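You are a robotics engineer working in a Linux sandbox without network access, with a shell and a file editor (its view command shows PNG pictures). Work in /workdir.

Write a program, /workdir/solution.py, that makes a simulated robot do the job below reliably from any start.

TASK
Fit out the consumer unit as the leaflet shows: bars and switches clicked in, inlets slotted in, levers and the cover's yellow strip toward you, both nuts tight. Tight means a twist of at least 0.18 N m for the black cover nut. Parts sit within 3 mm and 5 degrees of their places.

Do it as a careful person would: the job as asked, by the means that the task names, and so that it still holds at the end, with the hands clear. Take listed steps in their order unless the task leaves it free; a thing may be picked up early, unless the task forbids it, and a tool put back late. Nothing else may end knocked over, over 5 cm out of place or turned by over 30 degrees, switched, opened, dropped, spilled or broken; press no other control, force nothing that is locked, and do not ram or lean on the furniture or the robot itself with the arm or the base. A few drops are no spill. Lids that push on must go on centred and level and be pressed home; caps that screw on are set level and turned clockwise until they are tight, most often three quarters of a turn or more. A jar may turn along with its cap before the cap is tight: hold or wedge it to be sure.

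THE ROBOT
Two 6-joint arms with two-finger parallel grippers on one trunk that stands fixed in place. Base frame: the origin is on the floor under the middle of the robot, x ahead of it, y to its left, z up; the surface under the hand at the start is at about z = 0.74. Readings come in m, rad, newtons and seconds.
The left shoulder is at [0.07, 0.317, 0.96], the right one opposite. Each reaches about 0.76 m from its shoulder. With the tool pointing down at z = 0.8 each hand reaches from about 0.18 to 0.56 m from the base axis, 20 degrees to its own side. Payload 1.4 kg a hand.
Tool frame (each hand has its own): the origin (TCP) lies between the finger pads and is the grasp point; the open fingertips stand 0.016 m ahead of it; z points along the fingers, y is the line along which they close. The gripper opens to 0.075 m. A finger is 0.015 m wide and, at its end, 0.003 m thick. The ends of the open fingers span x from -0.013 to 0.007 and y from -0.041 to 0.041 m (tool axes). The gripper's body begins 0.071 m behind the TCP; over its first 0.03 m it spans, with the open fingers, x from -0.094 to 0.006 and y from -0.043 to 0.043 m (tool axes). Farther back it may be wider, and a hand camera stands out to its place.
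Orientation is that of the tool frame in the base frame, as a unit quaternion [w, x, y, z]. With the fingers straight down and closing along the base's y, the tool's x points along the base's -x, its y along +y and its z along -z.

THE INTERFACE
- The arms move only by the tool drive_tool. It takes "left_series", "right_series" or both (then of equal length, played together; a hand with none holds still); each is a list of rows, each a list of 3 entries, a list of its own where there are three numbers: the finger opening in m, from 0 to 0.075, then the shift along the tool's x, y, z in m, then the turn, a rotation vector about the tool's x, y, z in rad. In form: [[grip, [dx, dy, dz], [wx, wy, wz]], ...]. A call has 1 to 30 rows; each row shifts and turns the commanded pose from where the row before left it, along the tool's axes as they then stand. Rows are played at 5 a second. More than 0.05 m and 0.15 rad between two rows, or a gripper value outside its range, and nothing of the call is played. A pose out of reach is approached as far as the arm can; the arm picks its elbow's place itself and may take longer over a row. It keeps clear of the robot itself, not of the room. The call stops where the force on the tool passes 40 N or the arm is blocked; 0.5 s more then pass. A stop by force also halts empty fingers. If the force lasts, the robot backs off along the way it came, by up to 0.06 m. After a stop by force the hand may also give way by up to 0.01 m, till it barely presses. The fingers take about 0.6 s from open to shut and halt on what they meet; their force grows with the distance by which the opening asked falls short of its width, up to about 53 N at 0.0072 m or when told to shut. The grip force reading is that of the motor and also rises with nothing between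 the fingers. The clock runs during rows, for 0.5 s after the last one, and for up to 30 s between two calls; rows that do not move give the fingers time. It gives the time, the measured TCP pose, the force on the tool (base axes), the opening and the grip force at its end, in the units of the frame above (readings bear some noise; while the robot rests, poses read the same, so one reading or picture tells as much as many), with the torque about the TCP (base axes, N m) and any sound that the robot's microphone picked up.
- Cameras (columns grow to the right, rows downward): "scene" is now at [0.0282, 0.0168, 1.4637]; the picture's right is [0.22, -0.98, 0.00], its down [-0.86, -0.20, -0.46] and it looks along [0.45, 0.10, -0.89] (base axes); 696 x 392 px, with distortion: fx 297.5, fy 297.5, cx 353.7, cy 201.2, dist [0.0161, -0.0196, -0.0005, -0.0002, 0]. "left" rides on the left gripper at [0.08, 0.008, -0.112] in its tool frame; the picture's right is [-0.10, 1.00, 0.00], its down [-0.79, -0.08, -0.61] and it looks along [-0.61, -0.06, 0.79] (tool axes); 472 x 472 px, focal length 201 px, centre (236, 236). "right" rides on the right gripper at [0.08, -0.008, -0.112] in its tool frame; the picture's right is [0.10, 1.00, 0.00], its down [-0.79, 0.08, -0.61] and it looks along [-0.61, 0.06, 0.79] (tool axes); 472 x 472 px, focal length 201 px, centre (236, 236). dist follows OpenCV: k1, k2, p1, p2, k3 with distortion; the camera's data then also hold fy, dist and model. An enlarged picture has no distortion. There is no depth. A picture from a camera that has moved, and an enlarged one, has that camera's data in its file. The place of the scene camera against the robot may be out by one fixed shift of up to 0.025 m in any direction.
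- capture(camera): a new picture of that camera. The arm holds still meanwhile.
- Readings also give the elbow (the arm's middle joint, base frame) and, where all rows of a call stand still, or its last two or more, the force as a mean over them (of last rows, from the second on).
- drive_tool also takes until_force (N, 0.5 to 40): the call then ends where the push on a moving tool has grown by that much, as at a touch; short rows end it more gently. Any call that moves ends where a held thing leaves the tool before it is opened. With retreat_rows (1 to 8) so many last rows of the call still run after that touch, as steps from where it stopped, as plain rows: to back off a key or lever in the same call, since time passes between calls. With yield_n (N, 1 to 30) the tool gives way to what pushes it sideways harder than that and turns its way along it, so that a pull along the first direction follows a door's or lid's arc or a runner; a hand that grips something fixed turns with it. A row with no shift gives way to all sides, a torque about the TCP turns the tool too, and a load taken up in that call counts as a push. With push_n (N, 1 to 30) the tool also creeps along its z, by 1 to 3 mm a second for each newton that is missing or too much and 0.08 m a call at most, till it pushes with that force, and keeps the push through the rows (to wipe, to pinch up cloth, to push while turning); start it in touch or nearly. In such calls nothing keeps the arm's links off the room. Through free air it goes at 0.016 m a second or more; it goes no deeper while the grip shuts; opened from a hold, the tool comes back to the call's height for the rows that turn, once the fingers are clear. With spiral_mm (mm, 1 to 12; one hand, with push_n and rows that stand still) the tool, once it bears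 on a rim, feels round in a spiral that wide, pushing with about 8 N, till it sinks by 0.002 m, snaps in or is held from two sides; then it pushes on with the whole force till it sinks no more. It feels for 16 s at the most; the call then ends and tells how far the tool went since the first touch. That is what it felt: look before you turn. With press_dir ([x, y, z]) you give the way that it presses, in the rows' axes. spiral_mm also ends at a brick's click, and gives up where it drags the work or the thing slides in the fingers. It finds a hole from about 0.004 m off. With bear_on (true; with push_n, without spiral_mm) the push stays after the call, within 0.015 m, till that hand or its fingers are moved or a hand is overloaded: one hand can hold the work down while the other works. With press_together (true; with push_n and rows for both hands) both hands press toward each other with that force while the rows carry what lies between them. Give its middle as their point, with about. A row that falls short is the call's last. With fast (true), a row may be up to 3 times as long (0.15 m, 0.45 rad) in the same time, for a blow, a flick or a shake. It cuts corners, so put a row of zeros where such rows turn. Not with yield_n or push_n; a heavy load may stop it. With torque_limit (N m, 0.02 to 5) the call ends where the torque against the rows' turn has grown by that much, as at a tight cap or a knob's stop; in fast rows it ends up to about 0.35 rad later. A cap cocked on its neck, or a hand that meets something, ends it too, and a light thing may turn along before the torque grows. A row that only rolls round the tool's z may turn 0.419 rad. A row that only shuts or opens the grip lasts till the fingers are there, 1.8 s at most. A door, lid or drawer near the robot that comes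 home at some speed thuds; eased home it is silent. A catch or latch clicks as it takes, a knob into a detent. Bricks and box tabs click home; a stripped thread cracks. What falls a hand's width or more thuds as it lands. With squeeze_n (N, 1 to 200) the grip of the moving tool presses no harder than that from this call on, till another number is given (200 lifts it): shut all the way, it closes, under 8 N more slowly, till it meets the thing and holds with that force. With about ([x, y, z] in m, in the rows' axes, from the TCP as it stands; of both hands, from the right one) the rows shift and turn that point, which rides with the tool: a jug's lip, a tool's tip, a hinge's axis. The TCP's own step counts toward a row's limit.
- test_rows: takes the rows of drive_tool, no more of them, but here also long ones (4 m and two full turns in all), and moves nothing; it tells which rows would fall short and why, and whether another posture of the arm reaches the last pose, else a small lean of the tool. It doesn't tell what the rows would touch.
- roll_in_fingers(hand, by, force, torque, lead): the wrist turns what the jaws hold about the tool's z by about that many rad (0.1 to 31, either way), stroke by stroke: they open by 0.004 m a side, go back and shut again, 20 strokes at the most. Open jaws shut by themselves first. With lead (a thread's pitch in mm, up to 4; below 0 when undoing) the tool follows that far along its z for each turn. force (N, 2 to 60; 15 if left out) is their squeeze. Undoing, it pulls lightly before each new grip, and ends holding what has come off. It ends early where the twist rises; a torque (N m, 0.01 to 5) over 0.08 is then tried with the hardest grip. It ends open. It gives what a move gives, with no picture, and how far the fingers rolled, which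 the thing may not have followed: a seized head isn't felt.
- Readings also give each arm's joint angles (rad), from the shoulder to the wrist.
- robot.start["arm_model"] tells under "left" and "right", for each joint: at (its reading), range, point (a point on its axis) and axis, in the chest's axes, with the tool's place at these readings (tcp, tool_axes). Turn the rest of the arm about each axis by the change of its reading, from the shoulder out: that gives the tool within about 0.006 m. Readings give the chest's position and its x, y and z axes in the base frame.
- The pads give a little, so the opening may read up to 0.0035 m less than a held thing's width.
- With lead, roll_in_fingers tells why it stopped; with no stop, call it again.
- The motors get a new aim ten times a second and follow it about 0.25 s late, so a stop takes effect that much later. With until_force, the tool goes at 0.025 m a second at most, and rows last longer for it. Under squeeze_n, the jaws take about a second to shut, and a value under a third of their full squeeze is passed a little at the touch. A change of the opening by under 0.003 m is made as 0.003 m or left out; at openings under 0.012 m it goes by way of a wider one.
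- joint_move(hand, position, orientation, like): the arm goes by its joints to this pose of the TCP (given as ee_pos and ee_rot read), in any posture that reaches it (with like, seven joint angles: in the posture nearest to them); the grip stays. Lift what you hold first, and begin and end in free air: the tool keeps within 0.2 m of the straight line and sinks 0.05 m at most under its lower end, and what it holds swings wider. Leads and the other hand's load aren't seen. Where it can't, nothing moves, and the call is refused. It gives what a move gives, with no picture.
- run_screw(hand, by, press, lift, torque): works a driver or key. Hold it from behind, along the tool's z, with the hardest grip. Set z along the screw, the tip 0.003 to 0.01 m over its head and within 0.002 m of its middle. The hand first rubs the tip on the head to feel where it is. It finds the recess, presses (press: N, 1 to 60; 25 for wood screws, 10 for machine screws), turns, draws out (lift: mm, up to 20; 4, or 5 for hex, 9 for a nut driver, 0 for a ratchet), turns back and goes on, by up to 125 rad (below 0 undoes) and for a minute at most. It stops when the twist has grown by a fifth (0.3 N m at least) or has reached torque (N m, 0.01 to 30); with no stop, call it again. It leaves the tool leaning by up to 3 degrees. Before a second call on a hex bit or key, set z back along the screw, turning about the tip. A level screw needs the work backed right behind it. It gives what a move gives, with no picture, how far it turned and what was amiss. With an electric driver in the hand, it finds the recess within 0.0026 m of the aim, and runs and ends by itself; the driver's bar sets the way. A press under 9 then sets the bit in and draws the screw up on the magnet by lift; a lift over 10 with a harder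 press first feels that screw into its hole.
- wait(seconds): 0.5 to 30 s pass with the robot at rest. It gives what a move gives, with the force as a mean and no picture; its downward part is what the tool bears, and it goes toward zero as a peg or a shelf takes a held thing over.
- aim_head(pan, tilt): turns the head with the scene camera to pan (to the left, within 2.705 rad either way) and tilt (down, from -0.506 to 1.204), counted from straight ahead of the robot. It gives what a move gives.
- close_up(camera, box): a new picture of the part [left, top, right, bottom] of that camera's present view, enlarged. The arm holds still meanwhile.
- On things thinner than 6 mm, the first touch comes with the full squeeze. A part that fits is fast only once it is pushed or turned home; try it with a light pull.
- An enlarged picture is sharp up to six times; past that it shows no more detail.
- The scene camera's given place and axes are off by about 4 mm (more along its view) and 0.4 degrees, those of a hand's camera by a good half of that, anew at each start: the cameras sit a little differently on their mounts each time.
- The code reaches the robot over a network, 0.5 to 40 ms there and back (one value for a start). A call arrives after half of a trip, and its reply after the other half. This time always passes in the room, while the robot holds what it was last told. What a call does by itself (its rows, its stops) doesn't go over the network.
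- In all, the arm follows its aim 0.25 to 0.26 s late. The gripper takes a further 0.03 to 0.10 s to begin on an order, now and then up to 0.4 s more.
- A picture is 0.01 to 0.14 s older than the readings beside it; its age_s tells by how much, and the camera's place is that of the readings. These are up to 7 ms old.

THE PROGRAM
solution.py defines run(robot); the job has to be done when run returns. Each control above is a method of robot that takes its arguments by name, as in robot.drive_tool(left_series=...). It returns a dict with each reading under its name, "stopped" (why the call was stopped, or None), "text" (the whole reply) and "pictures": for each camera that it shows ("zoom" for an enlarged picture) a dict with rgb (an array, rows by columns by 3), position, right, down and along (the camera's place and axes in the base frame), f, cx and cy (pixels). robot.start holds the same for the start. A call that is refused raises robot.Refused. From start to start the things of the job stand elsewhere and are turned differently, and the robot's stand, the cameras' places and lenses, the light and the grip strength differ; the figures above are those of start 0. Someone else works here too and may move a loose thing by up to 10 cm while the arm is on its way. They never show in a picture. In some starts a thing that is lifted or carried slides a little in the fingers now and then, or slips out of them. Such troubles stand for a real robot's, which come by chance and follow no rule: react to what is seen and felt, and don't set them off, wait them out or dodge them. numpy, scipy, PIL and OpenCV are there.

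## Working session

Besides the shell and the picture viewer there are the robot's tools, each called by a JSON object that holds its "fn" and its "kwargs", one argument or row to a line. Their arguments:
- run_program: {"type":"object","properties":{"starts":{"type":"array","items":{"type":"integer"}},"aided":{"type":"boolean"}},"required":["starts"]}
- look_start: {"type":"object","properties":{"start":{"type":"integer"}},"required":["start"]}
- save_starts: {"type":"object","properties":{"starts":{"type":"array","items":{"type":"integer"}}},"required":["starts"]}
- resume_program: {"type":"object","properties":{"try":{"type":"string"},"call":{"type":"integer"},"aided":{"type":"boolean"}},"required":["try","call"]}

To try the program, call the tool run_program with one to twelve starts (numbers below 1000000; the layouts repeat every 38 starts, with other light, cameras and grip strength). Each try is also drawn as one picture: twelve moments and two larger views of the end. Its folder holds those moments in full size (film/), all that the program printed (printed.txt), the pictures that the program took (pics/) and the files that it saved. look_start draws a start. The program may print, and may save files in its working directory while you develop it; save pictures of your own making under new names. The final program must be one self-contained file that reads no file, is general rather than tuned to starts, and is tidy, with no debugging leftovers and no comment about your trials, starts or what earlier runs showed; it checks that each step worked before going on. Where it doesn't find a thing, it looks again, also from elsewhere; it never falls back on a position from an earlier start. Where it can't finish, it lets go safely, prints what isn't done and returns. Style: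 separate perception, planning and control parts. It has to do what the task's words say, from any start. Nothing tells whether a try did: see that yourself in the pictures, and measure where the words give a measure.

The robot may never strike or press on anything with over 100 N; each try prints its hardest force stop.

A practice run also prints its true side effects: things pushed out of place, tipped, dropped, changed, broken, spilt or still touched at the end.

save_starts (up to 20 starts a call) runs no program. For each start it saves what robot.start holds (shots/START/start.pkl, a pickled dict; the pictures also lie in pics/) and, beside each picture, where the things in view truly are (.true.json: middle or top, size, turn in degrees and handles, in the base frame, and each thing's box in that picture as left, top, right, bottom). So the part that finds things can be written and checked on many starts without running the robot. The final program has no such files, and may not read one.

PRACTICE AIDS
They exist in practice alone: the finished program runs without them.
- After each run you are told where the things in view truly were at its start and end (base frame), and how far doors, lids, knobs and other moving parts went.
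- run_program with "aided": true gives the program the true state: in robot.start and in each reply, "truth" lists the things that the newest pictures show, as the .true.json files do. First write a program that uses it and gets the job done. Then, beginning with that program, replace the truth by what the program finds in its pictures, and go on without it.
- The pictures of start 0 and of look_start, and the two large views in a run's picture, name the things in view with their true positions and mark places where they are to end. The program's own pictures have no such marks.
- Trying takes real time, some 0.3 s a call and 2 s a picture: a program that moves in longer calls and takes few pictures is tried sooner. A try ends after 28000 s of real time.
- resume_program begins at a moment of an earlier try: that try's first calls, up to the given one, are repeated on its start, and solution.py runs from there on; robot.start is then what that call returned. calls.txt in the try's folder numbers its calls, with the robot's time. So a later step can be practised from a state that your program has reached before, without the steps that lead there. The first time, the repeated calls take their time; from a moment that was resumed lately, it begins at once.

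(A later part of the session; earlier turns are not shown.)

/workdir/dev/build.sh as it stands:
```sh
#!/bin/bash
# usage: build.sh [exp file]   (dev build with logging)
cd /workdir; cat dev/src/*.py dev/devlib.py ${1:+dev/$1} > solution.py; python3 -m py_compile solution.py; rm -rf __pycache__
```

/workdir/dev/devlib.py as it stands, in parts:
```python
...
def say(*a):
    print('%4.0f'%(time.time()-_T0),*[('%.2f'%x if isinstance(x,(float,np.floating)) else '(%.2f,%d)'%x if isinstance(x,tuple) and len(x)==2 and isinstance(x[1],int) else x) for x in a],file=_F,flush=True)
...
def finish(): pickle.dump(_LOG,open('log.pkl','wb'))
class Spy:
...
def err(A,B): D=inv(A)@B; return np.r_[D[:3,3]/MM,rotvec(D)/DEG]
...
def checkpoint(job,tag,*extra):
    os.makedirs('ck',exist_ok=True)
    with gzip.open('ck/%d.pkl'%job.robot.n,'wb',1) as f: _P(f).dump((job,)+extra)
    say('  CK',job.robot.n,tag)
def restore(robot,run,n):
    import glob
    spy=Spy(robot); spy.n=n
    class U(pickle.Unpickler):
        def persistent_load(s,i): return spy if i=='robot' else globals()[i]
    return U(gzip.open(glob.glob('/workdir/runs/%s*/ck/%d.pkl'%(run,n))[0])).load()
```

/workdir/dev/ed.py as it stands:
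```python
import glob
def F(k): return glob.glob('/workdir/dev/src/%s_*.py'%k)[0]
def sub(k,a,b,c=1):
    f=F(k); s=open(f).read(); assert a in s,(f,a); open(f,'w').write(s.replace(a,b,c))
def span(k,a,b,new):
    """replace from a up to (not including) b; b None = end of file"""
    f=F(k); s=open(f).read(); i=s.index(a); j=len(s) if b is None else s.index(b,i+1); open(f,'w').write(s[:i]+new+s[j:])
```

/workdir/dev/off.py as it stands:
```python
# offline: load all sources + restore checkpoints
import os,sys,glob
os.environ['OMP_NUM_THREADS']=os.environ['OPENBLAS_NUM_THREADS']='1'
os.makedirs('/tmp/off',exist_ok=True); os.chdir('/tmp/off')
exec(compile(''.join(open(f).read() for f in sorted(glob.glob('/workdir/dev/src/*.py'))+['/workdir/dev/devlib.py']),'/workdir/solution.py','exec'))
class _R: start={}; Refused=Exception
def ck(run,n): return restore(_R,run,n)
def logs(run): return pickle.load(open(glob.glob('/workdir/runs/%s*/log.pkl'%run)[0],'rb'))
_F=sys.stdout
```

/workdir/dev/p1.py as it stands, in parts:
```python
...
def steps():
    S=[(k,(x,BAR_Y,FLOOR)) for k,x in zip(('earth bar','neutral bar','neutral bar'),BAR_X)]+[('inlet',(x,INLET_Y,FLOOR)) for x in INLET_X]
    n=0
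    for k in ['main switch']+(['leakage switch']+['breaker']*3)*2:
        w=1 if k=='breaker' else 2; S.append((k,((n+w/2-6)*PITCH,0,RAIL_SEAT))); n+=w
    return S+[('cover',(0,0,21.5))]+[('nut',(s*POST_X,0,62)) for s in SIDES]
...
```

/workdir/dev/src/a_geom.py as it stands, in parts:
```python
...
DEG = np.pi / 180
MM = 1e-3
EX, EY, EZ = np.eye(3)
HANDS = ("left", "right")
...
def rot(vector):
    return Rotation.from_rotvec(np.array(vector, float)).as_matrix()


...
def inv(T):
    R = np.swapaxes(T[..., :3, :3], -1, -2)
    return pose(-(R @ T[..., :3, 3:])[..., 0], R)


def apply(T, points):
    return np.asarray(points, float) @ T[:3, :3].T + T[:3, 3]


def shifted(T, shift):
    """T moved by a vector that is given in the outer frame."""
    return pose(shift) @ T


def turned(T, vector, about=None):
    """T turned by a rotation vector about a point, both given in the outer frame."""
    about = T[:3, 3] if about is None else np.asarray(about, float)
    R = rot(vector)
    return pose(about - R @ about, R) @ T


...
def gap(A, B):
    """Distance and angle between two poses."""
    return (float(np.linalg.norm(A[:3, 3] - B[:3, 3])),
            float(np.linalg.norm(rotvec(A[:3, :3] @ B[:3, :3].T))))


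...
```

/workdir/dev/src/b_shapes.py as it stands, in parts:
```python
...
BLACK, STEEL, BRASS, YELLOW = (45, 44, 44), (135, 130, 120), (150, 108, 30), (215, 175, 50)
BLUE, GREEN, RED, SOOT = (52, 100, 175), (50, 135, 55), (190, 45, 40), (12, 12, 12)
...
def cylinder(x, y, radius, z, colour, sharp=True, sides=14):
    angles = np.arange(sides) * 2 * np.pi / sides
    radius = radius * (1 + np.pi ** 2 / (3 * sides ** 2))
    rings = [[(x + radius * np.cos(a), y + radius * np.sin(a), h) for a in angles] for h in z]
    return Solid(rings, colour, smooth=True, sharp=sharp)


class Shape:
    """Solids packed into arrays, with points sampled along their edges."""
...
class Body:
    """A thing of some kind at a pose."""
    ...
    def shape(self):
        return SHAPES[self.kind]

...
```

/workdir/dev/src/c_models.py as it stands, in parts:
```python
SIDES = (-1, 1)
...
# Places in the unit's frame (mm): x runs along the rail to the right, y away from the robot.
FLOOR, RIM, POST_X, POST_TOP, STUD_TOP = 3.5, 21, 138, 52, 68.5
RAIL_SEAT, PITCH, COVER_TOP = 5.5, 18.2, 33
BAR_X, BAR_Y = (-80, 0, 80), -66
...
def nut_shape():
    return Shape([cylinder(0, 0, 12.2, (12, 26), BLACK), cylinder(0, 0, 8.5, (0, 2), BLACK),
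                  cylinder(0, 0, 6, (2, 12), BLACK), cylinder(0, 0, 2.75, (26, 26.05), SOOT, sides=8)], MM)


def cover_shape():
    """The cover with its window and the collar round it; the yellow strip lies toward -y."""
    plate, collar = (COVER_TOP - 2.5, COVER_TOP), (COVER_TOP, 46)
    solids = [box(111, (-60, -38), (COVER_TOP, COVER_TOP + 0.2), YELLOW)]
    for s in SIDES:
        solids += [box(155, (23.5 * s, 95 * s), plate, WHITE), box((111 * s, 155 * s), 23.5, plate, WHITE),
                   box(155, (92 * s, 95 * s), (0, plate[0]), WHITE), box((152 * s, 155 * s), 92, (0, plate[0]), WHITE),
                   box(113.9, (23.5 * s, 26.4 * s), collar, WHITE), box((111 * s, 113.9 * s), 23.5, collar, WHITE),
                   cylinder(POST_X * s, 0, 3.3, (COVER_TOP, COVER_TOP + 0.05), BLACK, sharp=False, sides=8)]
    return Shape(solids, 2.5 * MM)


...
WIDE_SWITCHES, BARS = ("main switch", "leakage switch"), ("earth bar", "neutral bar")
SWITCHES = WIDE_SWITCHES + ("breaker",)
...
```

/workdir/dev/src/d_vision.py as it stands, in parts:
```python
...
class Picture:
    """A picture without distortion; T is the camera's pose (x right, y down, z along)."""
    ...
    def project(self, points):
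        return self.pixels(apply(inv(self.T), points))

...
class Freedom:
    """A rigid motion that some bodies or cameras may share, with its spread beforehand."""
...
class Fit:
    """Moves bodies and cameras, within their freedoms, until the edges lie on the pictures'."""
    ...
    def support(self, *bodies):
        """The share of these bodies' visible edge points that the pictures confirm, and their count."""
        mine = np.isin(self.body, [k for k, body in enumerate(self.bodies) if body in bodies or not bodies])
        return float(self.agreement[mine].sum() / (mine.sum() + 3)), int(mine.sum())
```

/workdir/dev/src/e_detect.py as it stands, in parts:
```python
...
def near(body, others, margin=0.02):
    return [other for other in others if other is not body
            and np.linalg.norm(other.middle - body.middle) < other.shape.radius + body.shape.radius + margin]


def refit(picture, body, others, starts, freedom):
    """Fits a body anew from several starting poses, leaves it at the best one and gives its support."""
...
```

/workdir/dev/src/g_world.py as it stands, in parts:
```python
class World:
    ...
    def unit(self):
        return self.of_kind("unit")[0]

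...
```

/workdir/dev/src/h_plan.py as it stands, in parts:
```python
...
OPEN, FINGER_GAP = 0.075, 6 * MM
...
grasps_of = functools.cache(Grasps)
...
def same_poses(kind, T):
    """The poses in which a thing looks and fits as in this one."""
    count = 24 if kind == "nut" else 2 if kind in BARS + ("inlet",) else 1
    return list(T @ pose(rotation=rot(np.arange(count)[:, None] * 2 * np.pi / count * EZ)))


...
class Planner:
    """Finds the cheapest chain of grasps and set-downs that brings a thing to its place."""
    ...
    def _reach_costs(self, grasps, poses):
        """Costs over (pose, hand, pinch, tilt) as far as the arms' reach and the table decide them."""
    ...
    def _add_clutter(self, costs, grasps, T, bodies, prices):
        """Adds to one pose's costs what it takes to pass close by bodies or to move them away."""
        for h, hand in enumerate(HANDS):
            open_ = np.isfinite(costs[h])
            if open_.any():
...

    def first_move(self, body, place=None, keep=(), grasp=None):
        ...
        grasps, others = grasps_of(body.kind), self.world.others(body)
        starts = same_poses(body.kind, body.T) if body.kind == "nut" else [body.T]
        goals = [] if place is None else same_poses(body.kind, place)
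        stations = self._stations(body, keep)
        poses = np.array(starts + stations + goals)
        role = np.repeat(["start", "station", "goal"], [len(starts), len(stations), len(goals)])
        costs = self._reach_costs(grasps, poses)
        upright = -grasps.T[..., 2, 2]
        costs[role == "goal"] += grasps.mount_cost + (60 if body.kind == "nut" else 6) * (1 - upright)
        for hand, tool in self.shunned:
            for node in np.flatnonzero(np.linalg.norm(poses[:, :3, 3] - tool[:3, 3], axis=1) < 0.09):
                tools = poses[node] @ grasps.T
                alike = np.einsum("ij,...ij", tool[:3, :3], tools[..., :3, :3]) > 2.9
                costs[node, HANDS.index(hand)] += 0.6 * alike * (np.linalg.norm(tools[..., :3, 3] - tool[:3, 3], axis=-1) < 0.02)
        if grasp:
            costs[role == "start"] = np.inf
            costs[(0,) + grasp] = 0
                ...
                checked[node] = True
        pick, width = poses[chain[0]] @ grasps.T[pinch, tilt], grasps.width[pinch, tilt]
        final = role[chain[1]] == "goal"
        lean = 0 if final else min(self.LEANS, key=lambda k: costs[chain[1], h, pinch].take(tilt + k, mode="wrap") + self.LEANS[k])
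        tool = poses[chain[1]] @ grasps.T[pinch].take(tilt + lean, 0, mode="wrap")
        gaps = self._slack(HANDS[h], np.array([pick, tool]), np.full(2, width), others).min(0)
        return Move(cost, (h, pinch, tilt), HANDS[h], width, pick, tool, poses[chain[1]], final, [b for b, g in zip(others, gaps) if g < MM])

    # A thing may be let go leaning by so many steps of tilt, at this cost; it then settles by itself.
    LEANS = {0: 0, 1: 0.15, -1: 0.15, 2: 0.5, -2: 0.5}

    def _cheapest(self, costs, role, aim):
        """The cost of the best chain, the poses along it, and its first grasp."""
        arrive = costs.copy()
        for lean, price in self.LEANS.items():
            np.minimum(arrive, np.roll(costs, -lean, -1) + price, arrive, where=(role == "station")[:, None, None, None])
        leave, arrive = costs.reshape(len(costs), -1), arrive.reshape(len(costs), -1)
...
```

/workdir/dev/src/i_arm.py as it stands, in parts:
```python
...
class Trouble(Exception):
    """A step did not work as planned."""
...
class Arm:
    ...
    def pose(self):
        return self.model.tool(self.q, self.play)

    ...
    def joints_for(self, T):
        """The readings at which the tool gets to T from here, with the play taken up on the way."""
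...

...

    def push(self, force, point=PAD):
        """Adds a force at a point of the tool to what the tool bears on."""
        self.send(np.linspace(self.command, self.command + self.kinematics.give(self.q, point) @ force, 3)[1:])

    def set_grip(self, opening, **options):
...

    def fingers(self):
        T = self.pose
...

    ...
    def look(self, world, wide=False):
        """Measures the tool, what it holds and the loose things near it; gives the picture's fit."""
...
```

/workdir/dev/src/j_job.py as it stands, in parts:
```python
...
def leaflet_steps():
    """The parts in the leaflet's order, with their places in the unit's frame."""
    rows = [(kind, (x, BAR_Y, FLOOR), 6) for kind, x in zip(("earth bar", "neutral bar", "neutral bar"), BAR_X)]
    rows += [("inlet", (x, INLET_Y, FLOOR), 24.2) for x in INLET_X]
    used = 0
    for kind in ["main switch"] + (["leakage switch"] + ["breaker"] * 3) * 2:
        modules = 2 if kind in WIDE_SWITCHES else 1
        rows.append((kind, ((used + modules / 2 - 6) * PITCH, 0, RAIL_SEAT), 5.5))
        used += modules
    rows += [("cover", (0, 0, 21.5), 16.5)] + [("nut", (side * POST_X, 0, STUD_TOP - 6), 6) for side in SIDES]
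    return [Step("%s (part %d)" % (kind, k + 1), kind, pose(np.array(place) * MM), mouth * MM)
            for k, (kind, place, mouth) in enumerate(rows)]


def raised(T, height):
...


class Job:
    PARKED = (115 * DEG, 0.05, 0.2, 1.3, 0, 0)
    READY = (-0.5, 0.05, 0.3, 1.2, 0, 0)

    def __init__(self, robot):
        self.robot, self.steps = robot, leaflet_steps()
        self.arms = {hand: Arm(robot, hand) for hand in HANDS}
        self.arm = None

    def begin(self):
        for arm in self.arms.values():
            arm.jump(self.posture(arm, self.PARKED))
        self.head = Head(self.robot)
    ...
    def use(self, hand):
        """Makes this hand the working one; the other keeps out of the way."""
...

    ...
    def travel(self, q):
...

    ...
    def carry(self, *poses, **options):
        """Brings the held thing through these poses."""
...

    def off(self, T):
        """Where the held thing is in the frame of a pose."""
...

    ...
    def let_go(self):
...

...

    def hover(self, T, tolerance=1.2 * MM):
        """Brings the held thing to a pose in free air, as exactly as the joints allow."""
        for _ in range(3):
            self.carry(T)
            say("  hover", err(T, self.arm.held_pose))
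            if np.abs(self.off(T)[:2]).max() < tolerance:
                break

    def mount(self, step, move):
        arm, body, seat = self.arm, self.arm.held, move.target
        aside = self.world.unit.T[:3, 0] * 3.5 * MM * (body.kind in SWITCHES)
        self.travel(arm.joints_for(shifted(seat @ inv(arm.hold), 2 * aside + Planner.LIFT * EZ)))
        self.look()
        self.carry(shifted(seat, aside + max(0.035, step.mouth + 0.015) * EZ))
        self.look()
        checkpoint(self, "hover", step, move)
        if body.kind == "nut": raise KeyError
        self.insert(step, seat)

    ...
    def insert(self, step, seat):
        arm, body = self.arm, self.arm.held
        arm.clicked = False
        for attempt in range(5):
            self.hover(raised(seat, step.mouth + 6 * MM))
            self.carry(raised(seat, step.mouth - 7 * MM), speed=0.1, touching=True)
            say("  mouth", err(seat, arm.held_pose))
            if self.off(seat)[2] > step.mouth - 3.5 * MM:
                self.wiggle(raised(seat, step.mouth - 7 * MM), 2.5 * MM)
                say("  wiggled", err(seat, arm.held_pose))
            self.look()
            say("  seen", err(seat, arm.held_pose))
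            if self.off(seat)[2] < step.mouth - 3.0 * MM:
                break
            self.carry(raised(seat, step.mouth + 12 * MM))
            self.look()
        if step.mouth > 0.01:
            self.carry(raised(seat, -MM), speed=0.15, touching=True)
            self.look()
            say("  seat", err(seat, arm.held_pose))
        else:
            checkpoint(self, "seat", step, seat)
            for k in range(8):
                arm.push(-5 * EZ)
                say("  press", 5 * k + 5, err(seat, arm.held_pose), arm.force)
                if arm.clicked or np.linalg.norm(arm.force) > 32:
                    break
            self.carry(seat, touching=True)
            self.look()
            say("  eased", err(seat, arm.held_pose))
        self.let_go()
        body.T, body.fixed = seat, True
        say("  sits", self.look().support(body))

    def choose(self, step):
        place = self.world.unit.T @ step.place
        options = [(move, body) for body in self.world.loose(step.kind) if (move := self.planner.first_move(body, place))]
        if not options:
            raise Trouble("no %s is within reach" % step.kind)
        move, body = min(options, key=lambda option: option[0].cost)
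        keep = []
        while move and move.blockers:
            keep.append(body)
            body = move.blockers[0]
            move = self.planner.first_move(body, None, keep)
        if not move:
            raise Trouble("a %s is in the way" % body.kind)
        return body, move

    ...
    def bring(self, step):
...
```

```bash
cd /workdir; grep -v -e refit -e '^right' -e '^chest' -e look -e ' #' -e back runs/025*/log.txt | cut -c1-250
```

```text
  12 shut [-0.3  0.8 -3.6  0.2 -0.1 60.4] [ 1.3 -0.9 -0.2] [-1.0  4.0 -2.0] 24.00 [  3.1 -14.1   3.5   5.9 -10.3  -0.8]
  27 turned [  -2.2   -1.5   -3.2   -0.5   -0.2 -139.8] [ 4.3 -2.1  0.2] [1.0 6.0 3.0] 24.00 [ -1.1 -13.9   2.9  11.6  -0.4  10.9]
  37 shut [-2.2 -0.6 -4.2  0.2  0.3 60.0] [ 1.4 -0.9  0.1] [ 7.0 16.0 -4.0] 24.30 [  6.0 -13.4   0.5  10.2  -2.1  -5.6]
  50 turned [  -0.2   -0.2   -3.9   -0.2    0.0 -139.6] [2.4 0.0 0.8] [-13.0  -1.0   5.0] 24.00 [ -5.1 -18.0   4.3  11.5  -6.1  10.7]
  61 shut [-1.1 -0.9 -2.9 -0.1  0.2 60.1] [ 2.9 -0.6  0.4] [ 1.0 -7.0  1.0] 24.00 [  4.3 -13.2   1.1  13.0  -3.2  -4.0]
  74 turned [  -1.3   -1.0   -3.3   -0.4   -0.1 -139.6] [ 5.5 -1.6  0.3] [ 1.0 13.0  4.0] 23.80 [ -3.6 -15.9   4.7  10.8  -3.1  11.7]
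  84 shut [-0.6  0.6 -4.1  0.1  0.1 60.2] [ 1.1 -0.4  0.3] [ 1.0 -7.0 -1.0] 24.30 [  2.4 -13.6   0.0  13.2  -5.5  -3.5]
  98 turned [  -1.9   -1.5   -4.1   -0.7   -0.1 -139.4] [ 2.5 -1.1 -0.1] [-14.0 -10.0   0.0] 24.00 [ -3.4 -18.9   6.3  10.8   1.7  14.2]
 109 shut [-1.2 -0.0 -3.5  0.2  0.2 60.5] [ 3.6 -0.5  0.0] [ 1.0 -7.0 -1.0] 23.80 [  2.9 -13.7   3.0   8.9  -4.7   0.9]
 128 turned [  -1.7   -1.4   -3.3   -0.5   -0.0 -139.4] [ 3.0 -1.9  0.5] [ 5.0 17.0  6.0] 23.50 [ -2.6 -18.3   8.3   7.2   0.1  15.6]
 139 shut [-0.0  1.2 -2.7  0.3  0.0 60.2] [ 0.7 -0.3  0.8] [  1.0 -14.0  -2.0] 24.00 [  1.1 -14.2   4.8   5.4  -6.7  -6.5]
 159 turned [  -2.4   -1.1   -3.7   -0.7   -0.1 -140.0] [ 5.4 -1.4  0.5] [-13.0   3.0  -4.0] 24.00 [ -2.3 -14.8   2.9  10.3   2.5   5.6]
 170 shut [-0.4  0.9 -4.5  0.4  0.2 60.3] [ 1.6 -0.7 -1.1] [ 4.0 22.0 -3.0] 23.80 [  2.7 -15.5   1.9   6.7  -2.6  -5.8]
 187 turned [  -2.0   -1.1   -4.3   -0.9    0.2 -140.0] [4.4 0.3 0.1] [-15.0  -8.0   8.0] 23.50 [ -3.4 -20.2   8.5   2.5   3.8   5.4]
 198 shut [ 0.2 -0.2 -2.6 -0.1  0.1 60.1] [ 1.0 -1.0  0.1] [ -4.0 -21.0  -4.0] 24.30 [  1.7 -13.0   0.2  14.0  -4.7  -8.5]
 212 turned [  -1.7   -1.6   -3.1   -0.5   -0.2 -139.9] [ 3.3 -0.3  0.2] [-8.0 11.0  7.0] 24.30 [ -2.1 -13.0   4.7   7.1  -0.2   8.9]
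 223 shut [-1.4  0.5 -4.1  0.3  0.1 60.2] [ 0.9 -1.4 -0.8] [ -3.0 -18.0  -1.0] 23.50 [  3.6 -16.1   4.1   8.0  -4.7  -6.5]
 244 turned [  -1.6   -0.5   -4.1   -0.6    0.0 -139.9] [2.1 0.2 0.1] [-11.0  -5.0   2.0] 23.50 [ -4.0 -17.5   4.5   9.9   0.6   6.5]
 255 shut [-1.3  0.3 -3.7  0.1  0.4 60.3] [ 1.6 -1.0  0.2] [  4.0 -13.0   0.0] 24.00 [  2.4 -12.8  -0.9  13.0  -0.7  -6.3]
 271    !! 212 drive_tool stopped in row 30 (left hand): the torque grew by the amount asked; the commanded pose is now the measured one []
 271 the left arm fell short: stopped in row 30 (left hand): the torque grew by the amount asked; the commanded pose is now the measured one
 271 stop [  -2.4   -2.0   -4.3   -1.4   -0.4 -134.1] [-0.1 -0.5  0.2] [16.0 10.0 -1.0] 23.20 [0.0 0.0 0.0 0.0 0.0 0.0]
 271 clock: 386.0
left_ee_pos: [0.4298, 0.1553, 0.8274]
left_ee_rot: [0.07, 0.821, 0.565, -0.041]
left_wrist_force: [-0.1, -0.5, 0.2]
left_ft_torque: [0.16, 0.1, -0.01]
left_gripper_width: 0.0232
left_gripper_force: 30.1
left_joint angles: [0.422, 0.539, 0.0, 1.745, 0.778, 1.429, -1.508]
left_elbow: [0.2021, 0.2359, 1.1871]
left joints allow a turn about the tool's z of: [0.524, -3.665]
head pan, tilt: [-0.002, 1.052]
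stopped in row 30 (left hand): the torque grew by the amount asked; the commanded pose is now the measured one
 271   CK 212 turned
```

```bash
cd /workdir/dev
cat > exp11.py <<'E'

def run(robot):
  job,step,move=restore(robot,'025_start27',212); arm=job.arm; R=job.robot
  try:
    seat=move.target; hold=restore(robot,'019_start27',86)[0].arm.hold
    at=lambda a,h: raised(turned(seat,a*DEG*EZ),h*MM)@inv(hold)
    def tell(*a): say(*a,err(seat,arm.pose@hold),arm.force,np.array(arm.reply['left_ft_torque'])*100,arm.opening/MM,arm.reply['left_gripper_force'],(arm.command-arm.q)*1000)
    for f in (12,20,30,200):
        arm.set_grip(0.036)
        arm.move(*[at(a,-3) for a in np.linspace(err(seat,arm.pose@hold)[5],-20,6)],speed=1)
        job.look()
        arm.set_grip(0,squeeze_n=f); tell('shut',f)
        for a in (-25,-30,-40,-60):
            arm.move(at(a,-3),speed=0.3,touching=True); tell('  turned')
    arm.set_grip(0.036); arm.move(raised(arm.pose,0.05))
  except Exception: say(traceback.format_exc())
  finish()
E
./build.sh exp11.py
```

```text
(no output)
```

{"fn": "resume_program", "kwargs": {
  "try": "025_start27",
  "call": 212
}}

```text
start 27: the program ran to its end; ended at 450 s after 34 calls; force stops 0; side effects: none; picture: runs/026_start27/film.png
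truly, at the start (base frame, m): cable inlet middle [0.279, 0.171, 0.758], turned -99.0 degrees; cable inlet middle [0.299, 0.029, 0.758], turned -140.0 degrees; cable inlet middle [0.24, -0.049, 0.758], turned 92.0 degrees; cable inlet middle [0.346, -0.038, 0.758], turned -100.0 degrees; white front cover middle [0.483, -0.379, 0.763], turned 157.0 degrees; red main switch middle [0.314, 0.531, 0.758], turned 93.0 degrees; blue earth leakage switch middle [0.534, 0.55, 0.758], turned 167.0 degrees; narrow circuit breaker middle [0.482, 0.283, 0.776], turned -85.0 degrees; narrow circuit breaker middle [0.377, 0.463, 0.776], turned -94.0 degrees; narrow circuit breaker middle [0.336, 0.389, 0.776], turned -82.0 degrees; blue earth leakage switch middle [0.489, 0.393, 0.758], turned 31.0 degrees; narrow circuit breaker middle [0.275, 0.256, 0.776], turned -52.0 degrees; narrow circuit breaker middle [0.38, 0.281, 0.776], turned -100.0 degrees; narrow circuit breaker middle [0.379, 0.231, 0.776], turned -85.0 degrees; green earth bar middle [0.208, 0.093, 0.746], turned 95.0 degrees; blue neutral bar middle [0.193, 0.442, 0.746], turned -117.0 degrees
truly, at the end (base frame, m): cable inlet middle [0.279, 0.171, 0.758], turned -99.0 degrees; cable inlet middle [0.299, 0.029, 0.758], turned -140.0 degrees; cable inlet middle [0.24, -0.049, 0.758], turned 92.0 degrees; cable inlet middle [0.346, -0.038, 0.758], turned -100.0 degrees; white front cover middle [0.45, 0.028, 0.785], turned -82.0 degrees; narrow circuit breaker middle [0.482, 0.283, 0.776], turned -85.0 degrees; narrow circuit breaker middle [0.336, 0.389, 0.776], turned -82.0 degrees; blue earth leakage switch middle [0.489, 0.393, 0.758], turned 31.0 degrees; narrow circuit breaker middle [0.275, 0.256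, 0.776], turned -52.0 degrees; narrow circuit breaker middle [0.38, 0.281, 0.776], turned -100.0 degrees; narrow circuit breaker middle [0.379, 0.231, 0.776], turned -85.0 degrees; green earth bar middle [0.208, 0.093, 0.746], turned 95.0 degrees; blue neutral bar middle [0.283, 0.099, 0.746], turned -175.0 degrees; black cover nut middle [0.189, 0.351, 0.753], turned 70.0 degrees; black cover nut middle [0.43, 0.163, 0.809], turned -97.0 degrees; leaflet middle [0.708, 0.194, 0.873], turned -80.0 degrees
```

```bash
cd /workdir; grep -v -e refit -e '^right' -e '^chest' -e look -e ' #' -e back runs/026*/log.txt | cut -c1-250
```

```text
 217 shut 12 [ -4.0   0.8  -4.4   0.2   0.4 -19.8] [ 2.8 -1.1  0.3] [ 2.0  5.0 -7.0] 24.00 12.50 [  7.7 -10.8   0.6   5.9  11.0   3.0]
 221   turned [ -3.5   1.2  -5.1  -0.1   0.8 -24.3] [-2.8 -0.5  0.8] [ 8.0 -3.0 13.0] 23.80 10.90 [  7.9  11.9 -14.6  -5.9   1.5  22.3]
 224   turned [ -1.9   0.1  -4.0  -0.2   0.3 -28.5] [-2.0 -0.5  0.6] [ 2.0  0.0 25.0] 24.00 11.50 [ -1.1  -1.0 -13.1  -3.2  12.3  33.9]
 229   turned [ -1.7  -0.7  -4.5  -0.3   0.4 -38.9] [-3.0  1.4  0.4] [-6.0  5.0  9.0] 24.50 13.60 [-0.9 11.0 -9.2 -1.7 -2.5 28.0]
 235   turned [ -0.6  -2.8  -3.6  -0.6   0.1 -59.5] [ 2.0 -1.4  0.3] [ 6.0 -1.0  4.0] 23.80 10.10 [ -1.0 -21.4  10.8   9.2   0.8  17.4]
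 241 shut 20 [ -1.6  -0.9  -2.1  -0.4   0.3 -19.7] [ 3.1 -1.3  0.1] [-5.0  7.0 -5.0] 24.00 17.70 [  6.7 -13.8   4.6   8.3  15.1   1.5]
 244   turned [ -1.4  -0.6  -2.7  -0.2   0.3 -24.0] [-2.2  0.4  0.4] [ 9.0  8.0 14.0] 23.80 16.60 [ -3.4  17.1  -7.7 -11.7   8.1  23.9]
 248   turned [ -1.5  -1.6  -2.2  -0.3   0.3 -28.3] [-1.3  0.0  1.2] [-6.0 10.0 20.0] 23.80 16.50 [ -4.8  15.8  -4.2 -13.8  -3.8  35.6]
 252   turned [ -0.7  -1.9  -3.1  -0.4   0.1 -38.6] [-0.2  0.9  0.5] [ 0.0  3.0 20.0] 24.30 19.60 [-3.5  8.9  7.5 -8.0 -4.8 30.7]
 259   turned [ -0.4  -2.4  -3.2  -0.5  -0.3 -59.3] [ 4.0 -1.4  0.6] [11.0  4.0  7.0] 23.50 19.90 [ -2.5 -12.3   3.9   3.1  -4.6  20.2]
 265 shut 30 [ -2.8   1.1  -5.0   0.1   0.6 -19.6] [-0.9 -2.2  0.7] [21.0  2.0 -6.0] 23.80 26.30 [  5.4 -14.8   3.4   3.2  12.7   1.3]
 269   turned [ -3.1   1.0  -5.0  -0.0   0.6 -23.4] [-0.8  0.3 -3.5] [-6.0  8.0 16.0] 23.50 30.10 [ -3.4 -17.1 -14.8 -10.0  -3.0  32.8]
 273   turned [ -3.5   0.2  -5.1  -0.2   0.6 -27.3] [-0.5 -0.4 -1.9] [26.0  3.0 35.0] 23.50 29.40 [ -4.8 -11.8 -16.1  -7.3  -4.0  53.5]
 277   turned [ -1.9   0.1  -5.4  -0.2   0.4 -37.0] [-0.6  0.1  0.2] [-4.0 10.0 38.0] 23.50 30.80 [ -5.5  -8.2 -14.9  -0.4  -6.9  55.6]
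 284   turned [ -0.6  -1.7  -4.3  -0.4   0.1 -59.0] [-0.1 -0.6 -1.4] [13.0 -2.0 12.0] 23.80 31.40 [ -3.5 -19.9  -2.1   8.8  -4.6  23.1]
 289 shut 200 [ -1.3   0.0  -2.6   0.0   0.2 -19.9] [ 2.4 -0.8  0.3] [-9.0 -3.0 -5.0] 24.00 51.00 [  5.5 -15.3   9.5  -1.1   9.8  -3.8]
 292   turned [ -1.1  -0.2  -4.0  -0.2   0.3 -23.4] [-2.4 -0.1 -0.1] [14.0 14.0 12.0] 23.80 50.70 [ -5.1  14.6 -11.8  -9.6  -3.7  30.5]
 296   turned [ -0.9  -1.2  -3.7  -0.4   0.1 -28.8] [-1.7  1.5  0.0] [ 1.0  1.0 14.0] 23.20 51.20 [ -3.6  10.0 -11.6  -3.2  -3.7  25.1]
 301   turned [  0.2  -2.8  -3.1  -0.6  -0.0 -36.3] [ 0.0 -1.3 -0.4] [22.0  7.0 56.0] 23.00 51.20 [-7.4 12.0 -5.9  7.4 -6.7 66.1]
 308   turned [ -0.8  -2.8  -3.1  -0.8  -0.0 -55.7] [ 0.6 -0.5  0.2] [  7.0 -12.0  58.0] 23.50 50.50 [ -7.5 -16.0   7.9  10.0  -4.4  76.5]
```

```bash
cd /workdir/dev
cat > /tmp/a.py <<'E'
exec(open('/workdir/dev/off.py').read())
job,step,move=ck('025_start27',212); seat=move.target
L=[l for l in logs('025_start27') if l[0]=='pic']
g=lambda c:(255*np.clip(c/160.,0,1)**0.6).astype(np.uint8)
out=[]
for k in (0,len(L)-3):
    pics=[Picture(l[1],None,l[2]) for l in L[k:k+2]]
    b=Body('nut',raised(seat,(-2 if k==0 else -6)*MM))
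    f=Fit(pics,[b],[Freedom([b],b.middle,3*MM)],(),(20,12,8)); print(err(job.world.unit.T,b.T),f.support())
    for p in pics:
        im=cv2.resize(g(p.rgb[:,:,::-1]),None,fx=2,fy=2,interpolation=cv2.INTER_CUBIC)
        a=np.linspace(0,2*np.pi,60)
        for r,z in ((12.2,26),(12.2,12),(8.5,0),(8.5,2),(6,2),(2.75,26)):
            for u,v in p.project(apply(b.T,np.column_stack([r*np.cos(a),r*np.sin(a),a*0+z])*MM)): cv2.circle(im,(int(u*2+1),int(v*2+1)),1,(0,255,0),-1)
        out.append(im[80:620,270:690])
cv2.imwrite('/tmp/m2.png',np.hstack(out))
E
python3 /tmp/a.py
```

```text
[-137.0   -0.7   59.8    0.0    0.0  120.0] (0.4230337358325108, 344)
[-136.8   -0.5   55.9    0.0    0.0  120.0] (0.43250521964088484, 332)
```

View /tmp/m2.png

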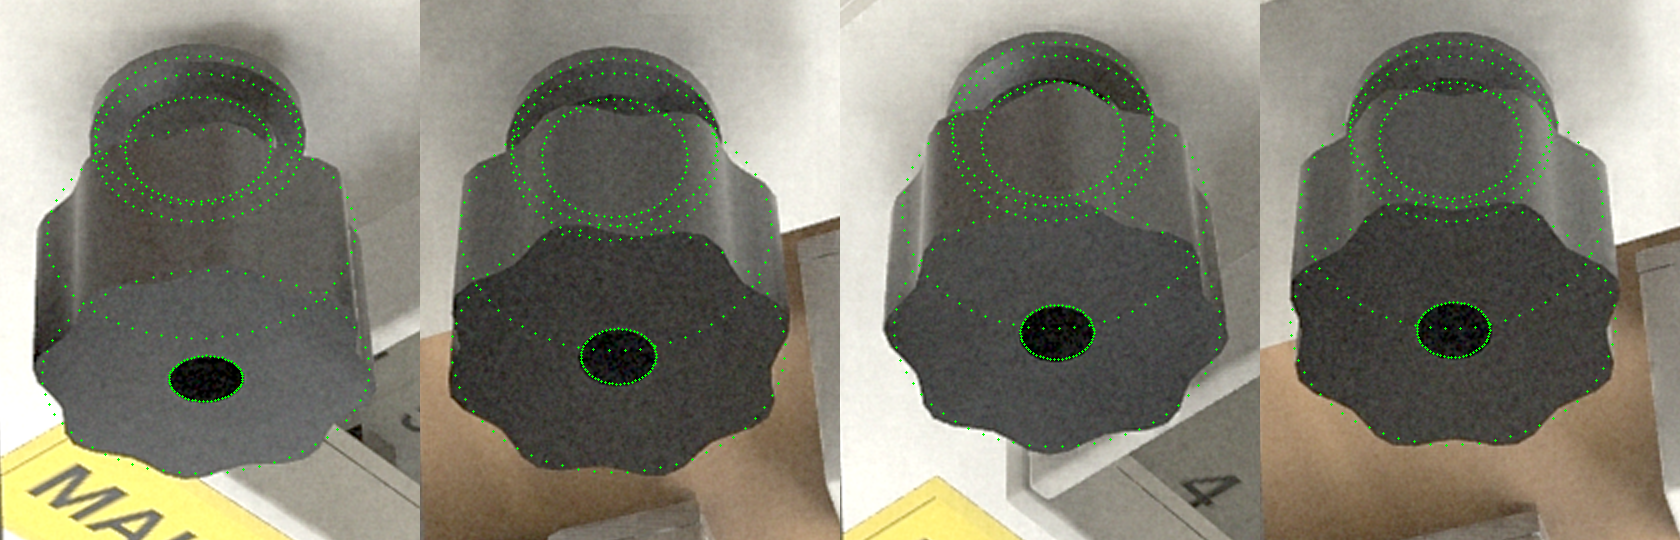

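```bash
cd /workdir/dev; python3 - <<'E'
from ed import *
sub('c',"3.5, 21, 138, 52, 68.5","3.5, 21, 138, 52, 69.5")
sub('c',"RAIL_SEAT, PITCH, COVER_TOP = 5.5, 18.2, 33","RAIL_SEAT, PITCH, COVER_SEAT, COVER_TOP = 5.5, 18.2, 22.5, 33\nTHREAD_START, THREAD_PITCH = 60.5, 0.8")
span('c',"    return Shape([cylinder(0, 0, 12.2","\n\n\ndef cover_shape","""    return Shape([cylinder(0, 0, 12.1, (12.5, 26.4), BLACK), cylinder(0, 0, 9, (0, 2.4), BLACK),
                  cylinder(0, 0, 6.7, (2.4, 12.5), BLACK), cylinder(0, 0, 2.75, (26.4, 26.5), SOOT, sides=8)], MM)""")
sub('h','(60 if body.kind == "nut" else 6) * (1 - upright)','6 * (1 - upright)')
sub('h',"    # A thing may be let go leaning",'''    def stroke(self, nut):
        """A hand, and the tool's poses in the nut's frame for a long clockwise stroke; or None."""
        grasps, others = grasps_of("nut"), self.world.others(nut)
        poses = np.array(same_poses("nut", nut.T))[::-1]
        costs = self._reach_costs(grasps, poses) + grasps.mount_cost + 1 + grasps.T[..., 2, 2]
        for node_costs, T in zip(costs, poses):
            self._add_clutter(node_costs, grasps, T, others, np.inf)
        counts = np.arange(3, 16)
        totals = np.array([sum(np.roll(costs, -k, 0) for k in range(count)) / count + 10 / (count - 1) for count in counts])
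        length, first, h, pinch, tilt = np.unravel_index(totals.argmin(), totals.shape)
        if np.isfinite(totals.min()):
            return HANDS[h], inv(nut.T) @ np.roll(poses, -first, 0)[:counts[length]] @ grasps.T[pinch, tilt]

    # A thing may be let go leaning''')
sub('j','[("cover", (0, 0, 21.5), 16.5)] + [("nut", (side * POST_X, 0, STUD_TOP - 6), 6) for side in SIDES]','[("cover", (0, 0, COVER_SEAT), 18)]\n    rows += [("nut", (side * POST_X, 0, THREAD_START), STUD_TOP - THREAD_START) for side in SIDES]')
E
sed -n '/^def refit/,/^def sort_wide/p' src/e_detect.py
```

```text
def refit(picture, body, others, starts, freedom):
    """Fits a body anew from several starting poses, leaves it at the best one and gives its support."""
    best, most = body.T, 0
    for body.T in starts:
        support = Fit([picture], [body], [freedom()], others, (20, 10, 5, 3), 200).support()[0]
        if support > most + 0.02:
            best, most = body.T, support
        if most > 0.8:
            break
    body.T = best
    return most


def refit_resting(picture, body, others):
    steps = sorted(itertools.product((0, -1, 1, -2, 2), repeat=2), key=np.linalg.norm)
    starts = [shifted(body.T, (7 * MM * x, 7 * MM * y, 0)) for x, y in steps]
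    return refit(picture, body, others, starts, lambda: sliding(body, 6 * MM, 10 * DEG))


def refit_held(picture, body, others, tool):
    steps = sorted(itertools.product((0, -1, 1), (0, -1, 1), (0, -1, 1, -2, 2)), key=np.linalg.norm)[:21]
    pad, axes = apply(tool, PAD), tool[:3, :3]
    starts = [shifted(turned(body.T, 12 * DEG * turn * axes[:, 1], pad), axes @ (6 * MM * x, 0, 6 * MM * z)) for x, z, turn in steps]
    return refit(picture, body, others, starts, lambda: Freedom([body], pad, (5 * MM, MM, 5 * MM), (2 * DEG, 10 * DEG, 2 * DEG), axes))


def read_lever(picture, body, others):
    """Settles the side of a switch's lever and notes how red it is; the outline tells neither."""
    kinds = WIDE_SWITCHES if body.kind in WIDE_SWITCHES else [body.kind]
    poses = [body.T, body.T @ pose(rotation=rot(np.pi * EZ))]
    match = np.array([[coloured_like(picture, Body(kind, T), others, 5000)[1] for T in poses] for kind in kinds])
    body.T = poses[int(match[:, 1].max() > match[:, 0].max() + 0.03)]
    body.redness += match[0].max() - match[-1].max()


def sort_wide_switches(bodies):
```

```bash
cd /workdir/dev; python3 - <<'E'
from ed import *
sub('j','(0, 0, COVER_SEAT), 18)]','(0, 0, COVER_SEAT), 16.5)]')
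span('j','        if body.kind == "nut": raise KeyError','    def choose(self, step):','''        arm.clicked = False
        if not any(self.insert(step, seat, attempt) for attempt in range(14 if body.kind in ("nut", "cover") else 5)):
            self.planner.shunned.append((arm.hand, move.place))
            raise Trouble("the %s does not go into its place" % body.kind)
        self.let_go()
        body.T, body.fixed = seat, True
        height = self.height_seen(body, seat)
        if height > 3.5 * MM:
            body.T, body.fixed = raised(seat, height), False
            raise Trouble("the %s has not stayed in its place" % body.kind)

    def proud(self, seat):
        """How far the higher end of the held thing is above its seat."""
        half = self.arm.held.shape.high[0]
        return apply(inv(seat) @ self.arm.held_pose, np.outer(SIDES, half * EX))[:, 2].max()

    def height_seen(self, body, seat):
        """How far above its seat the hand's camera shows a thing that has been let go."""
        picture, twin = self.look().picture, Body(body.kind, seat)
        starts = [raised(seat, height * MM) for height in (0, 4, 8, 14, 20)]
        support = refit(picture, twin, near(body, self.world.bodies) + self.arm.fingers(), starts,
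                        lambda: Freedom([twin], twin.middle, (0.3 * MM, 0.3 * MM, 3 * MM)))
        say("  sits", support, err(seat, twin.T))
        return twin.T[2, 3] - seat[2, 3]

    def insert(self, step, seat, attempt):
        """Tries to bring the held thing home from above; later attempts aim ever farther to the side."""
        arm = self.arm
        aim = shifted(seat, rot(2.4 * attempt * EZ) @ EX * 0.45 * MM * np.sqrt(attempt))
        self.hover(raised(aim, step.mouth + 5 * MM), 0.8 * MM if step.kind in ("nut", "cover") else 1.2 * MM)
        self.carry(raised(aim, step.mouth - 6.5 * MM), speed=0.1, touching=True)
        say("  mouth", err(seat, arm.held_pose))
        self.look()
        say("  seen", err(seat, arm.held_pose))
        if arm.clicked or self.proud(seat) < step.mouth - 2.7 * MM:
            if step.kind in BARS + SWITCHES:
                if self.press_until_click():
                    self.carry(seat, touching=True)
                    return True
            else:
                self.carry(raised(seat, -2 * MM), speed=0.15, touching=True)
                self.look()
                say("  seat", err(seat, arm.held_pose))
                if self.proud(seat) < 2.5 * MM:
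                    return True
        self.carry(raised(seat, step.mouth + 12 * MM))
        self.look()
        return False

    def press_until_click(self):
        arm = self.arm
        for k in range(8):
            if arm.clicked or np.linalg.norm(arm.force) > 32:
                break
            arm.push(-5 * EZ)
        say("  pressed", 5 * k, arm.force, arm.clicked)
        return arm.clicked

    def tighten(self, nut):
        """Turns a nut down its stud, stroke by stroke, until it has twice held against the torque."""
        seat = raised(nut.T, self.world.unit.T[2, 3] + (COVER_SEAT + COVER_TOP) * MM - nut.T[2, 3])
        plan = self.planner.stroke(nut)
        if not plan:
            raise Trouble("no hand can turn the nut")
        hand, stroke = plan
        say("stroke", hand, len(stroke), 'tilt %.0f' % (np.arccos(-stroke[0, 2, 2]) / DEG))
        self.use(hand)
        arm, ajar, stops = self.arm, 2 * (nut.shape.high[0] + FINGER_GAP), 0
        arm.grip = ajar
        self.travel(arm.joints_for(raised(nut.T @ stroke[0], Planner.LIFT)))
        self.look()
        arm.move(nut.T @ stroke[0])
        for count in range(300 // (len(stroke) - 1) + 3):
            if count % 3 == 0:
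                self.look()
            arm.set_grip(0, squeeze_n=self.NUT_SQUEEZE)
            if not 0.02 < arm.opening < 0.028:
                raise Trouble("the fingers did not close on the nut")
            stopped = arm.twist(raised(nut.T, -1.5 * MM) @ stroke, self.NUT_TORQUE, 0.4 if stops else 1.1)
            done = np.argmin([gap(arm.pose, T)[1] for T in nut.T @ stroke])
            say("  twist", count, stopped, done, err(nut.T @ stroke[done], arm.pose), arm.force)
            nut.T = raised(nut.T, -min(done / 24 * THREAD_PITCH * MM, nut.T[2, 3] - seat[2, 3]))
            arm.set_grip(ajar, squeeze_n=200)
            stops = stops + 1 if stopped else 0
            if stops == 2:
                if self.height_seen(nut, seat) < 3 * MM:
                    return arm.move(raised(arm.pose, Planner.LIFT))
                arm.set_grip(0)
                stops = 0
            arm.move(*nut.T @ stroke[done::-1], speed=1.1, touching=not arm.grip)
        raise Trouble("the nut does not get tight")

''')
sub('j',"    READY = (-0.5, 0.05, 0.3, 1.2, 0, 0)\n","    READY = (-0.5, 0.05, 0.3, 1.2, 0, 0)\n    NUT_SQUEEZE, NUT_TORQUE = 45, 0.26\n")
sub('j',"tolerance=1.2 * MM","tolerance")
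sub('i',"    def push(self, force",'''    def twist(self, poses, torque, speed):
        """Turns a gripped thing through these poses; tells whether it has stopped the hand with this torque."""
        try:
            self.move(*poses, speed=speed, touching=True, torque_limit=torque)
        except Trouble:
            if "torque" not in (self.reply["stopped"] or ""):
                raise
            return True
        return False

    def push(self, force''')
E
cat > exp8.py <<'E'

def run(robot):
  job=Job(Spy(robot))
  try:
    job.begin()
    for k in (range(19) if 'start27' not in os.getcwd() else [16,17,18]):
        job.bring(job.steps[k])
        if k>16: checkpoint(job,'tighten'); job.tighten(job.world.bodies[-1])
    job.use(None)
    checkpoint(job,'end')
  except Exception: say(traceback.format_exc())
  finish()
E
./build.sh exp8.py
```

```text
(no output)
```

{"fn": "run_program", "kwargs": {
  "starts": [27,22]
}}

```text
start 27: the program ran to its end; ended at 944 s after 537 calls; force stops 0; side effects: none; picture: runs/027_start27/film.png
truly, at the start (base frame, m): cable inlet middle [0.279, 0.171, 0.758], turned -99.0 degrees; cable inlet middle [0.299, 0.029, 0.758], turned -140.0 degrees; cable inlet middle [0.24, -0.049, 0.758], turned 92.0 degrees; cable inlet middle [0.346, -0.038, 0.758], turned -100.0 degrees; white front cover middle [0.483, -0.379, 0.763], turned 157.0 degrees; red main switch middle [0.314, 0.531, 0.758], turned 93.0 degrees; blue earth leakage switch middle [0.534, 0.55, 0.758], turned 167.0 degrees; narrow circuit breaker middle [0.482, 0.283, 0.776], turned -85.0 degrees; narrow circuit breaker middle [0.377, 0.463, 0.776], turned -94.0 degrees; narrow circuit breaker middle [0.336, 0.389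, 0.776], turned -82.0 degrees; blue earth leakage switch middle [0.489, 0.393, 0.758], turned 31.0 degrees; narrow circuit breaker middle [0.275, 0.256, 0.776], turned -52.0 degrees; narrow circuit breaker middle [0.38, 0.281, 0.776], turned -100.0 degrees; narrow circuit breaker middle [0.379, 0.231, 0.776], turned -85.0 degrees; green earth bar middle [0.208, 0.093, 0.746], turned 95.0 degrees; blue neutral bar middle [0.193, 0.442, 0.746], turned -117.0 degrees
truly, at the end (base frame, m): cable inlet middle [0.279, 0.171, 0.758], turned -99.0 degrees; cable inlet middle [0.299, 0.029, 0.758], turned -140.0 degrees; cable inlet middle [0.24, -0.049, 0.758], turned 92.0 degrees; cable inlet middle [0.346, -0.038, 0.758], turned -100.0 degrees; white front cover middle [0.449, 0.028, 0.785], turned -82.0 degrees; red main switch middle [0.314, 0.531, 0.758], turned 93.0 degrees; blue earth leakage switch middle [0.534, 0.55, 0.758], turned 167.0 degrees; narrow circuit breaker middle [0.482, 0.283, 0.776], turned -85.0 degrees; narrow circuit breaker middle [0.377, 0.463, 0.776], turned -94.0 degrees; narrow circuit breaker middle [0.336, 0.389, 0.776], turned -82.0 degrees; blue earth leakage switch middle [0.489, 0.393, 0.758], turned 31.0 degrees; narrow circuit breaker middle [0.275, 0.256, 0.776], turned -52.0 degrees; narrow circuit breaker middle [0.38, 0.281, 0.776], turned -100.0 degrees; narrow circuit breaker middle [0.379, 0.231, 0.776], turned -85.0 degrees; green earth bar middle [0.208, 0.093, 0.746], turned 95.0 degrees; blue neutral bar middle [0.193, 0.442, 0.746], turned -117.0 degrees

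start 22: the program ran to its end; ended at 1832 s after 1285 calls; force stops 0; side effects: cu inlet2 is still touched; picture: runs/027_start22/film.png
truly, at the start (base frame, m): cable inlet middle [0.291, 0.169, 0.758], turned 108.0 degrees; cable inlet middle [0.234, 0.156, 0.758], turned 101.0 degrees; cable inlet middle [0.553, 0.133, 0.758], turned 144.0 degrees; cable inlet middle [0.266, 0.027, 0.758], turned -88.0 degrees; white front cover middle [0.387, -0.382, 0.763], turned -110.0 degrees; red main switch middle [0.603, 0.23, 0.758], turned -100.0 degrees; blue earth leakage switch middle [0.511, 0.412, 0.758], turned 109.0 degrees; narrow circuit breaker middle [0.507, 0.203, 0.776], turned -88.0 degrees; narrow circuit breaker middle [0.374, 0.414, 0.776], turned -87.0 degrees; narrow circuit breaker middle [0.493, 0.297, 0.776], turned -69.0 degrees; blue earth leakage switch middle [0.249, 0.349, 0.758], turned 93.0 degrees; narrow circuit breaker middle [0.363, 0.349, 0.776], turned -94.0 degrees; narrow circuit breaker middle [0.393, 0.273, 0.776], turned -88.0 degrees; narrow circuit breaker middle [0.373, 0.215, 0.776], turned -88.0 degrees; green earth bar middle [0.328, 0.276, 0.746], turned -78.0 degrees; blue neutral bar middle [0.227, 0.461, 0.746], turned -143.0 degrees
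truly, at the end (base frame, m): cable inlet middle [0.522, 0.038, 0.762], turned -88.0 degrees; cable inlet middle [0.524, -0.018, 0.762], turned 92.0 degrees; cable inlet middle [0.533, -0.015, 0.804], turned -86.0 degrees; cable inlet middle [0.52, 0.093, 0.762], turned -87.0 degrees; white front cover middle [0.387, -0.382, 0.763], turned -110.0 degrees; red main switch middle [0.603, 0.23, 0.758], turned -100.0 degrees; blue earth leakage switch middle [0.511, 0.412, 0.758], turned 109.0 degrees; narrow circuit breaker middle [0.507, 0.203, 0.776], turned -88.0 degrees; narrow circuit breaker middle [0.374, 0.414, 0.776], turned -87.0 degrees; narrow circuit breaker middle [0.493, 0.297, 0.776], turned -69.0 degrees; blue earth leakage switch middle [0.249, 0.349, 0.758], turned 93.0 degrees; narrow circuit breaker middle [0.363, 0.349, 0.776], turned -94.0 degrees; narrow circuit breaker middle [0.393, 0.273, 0.776], turned -88.0 degrees; narrow circuit breaker middle [0.262, 0.565, 0.776], turned 140.0 degrees; green earth bar middle [0.375, 0.084, 0.756], turned -88.0 degrees; blue neutral bar middle [0.381, -0.076, 0.756], turned 93.0 degrees
```

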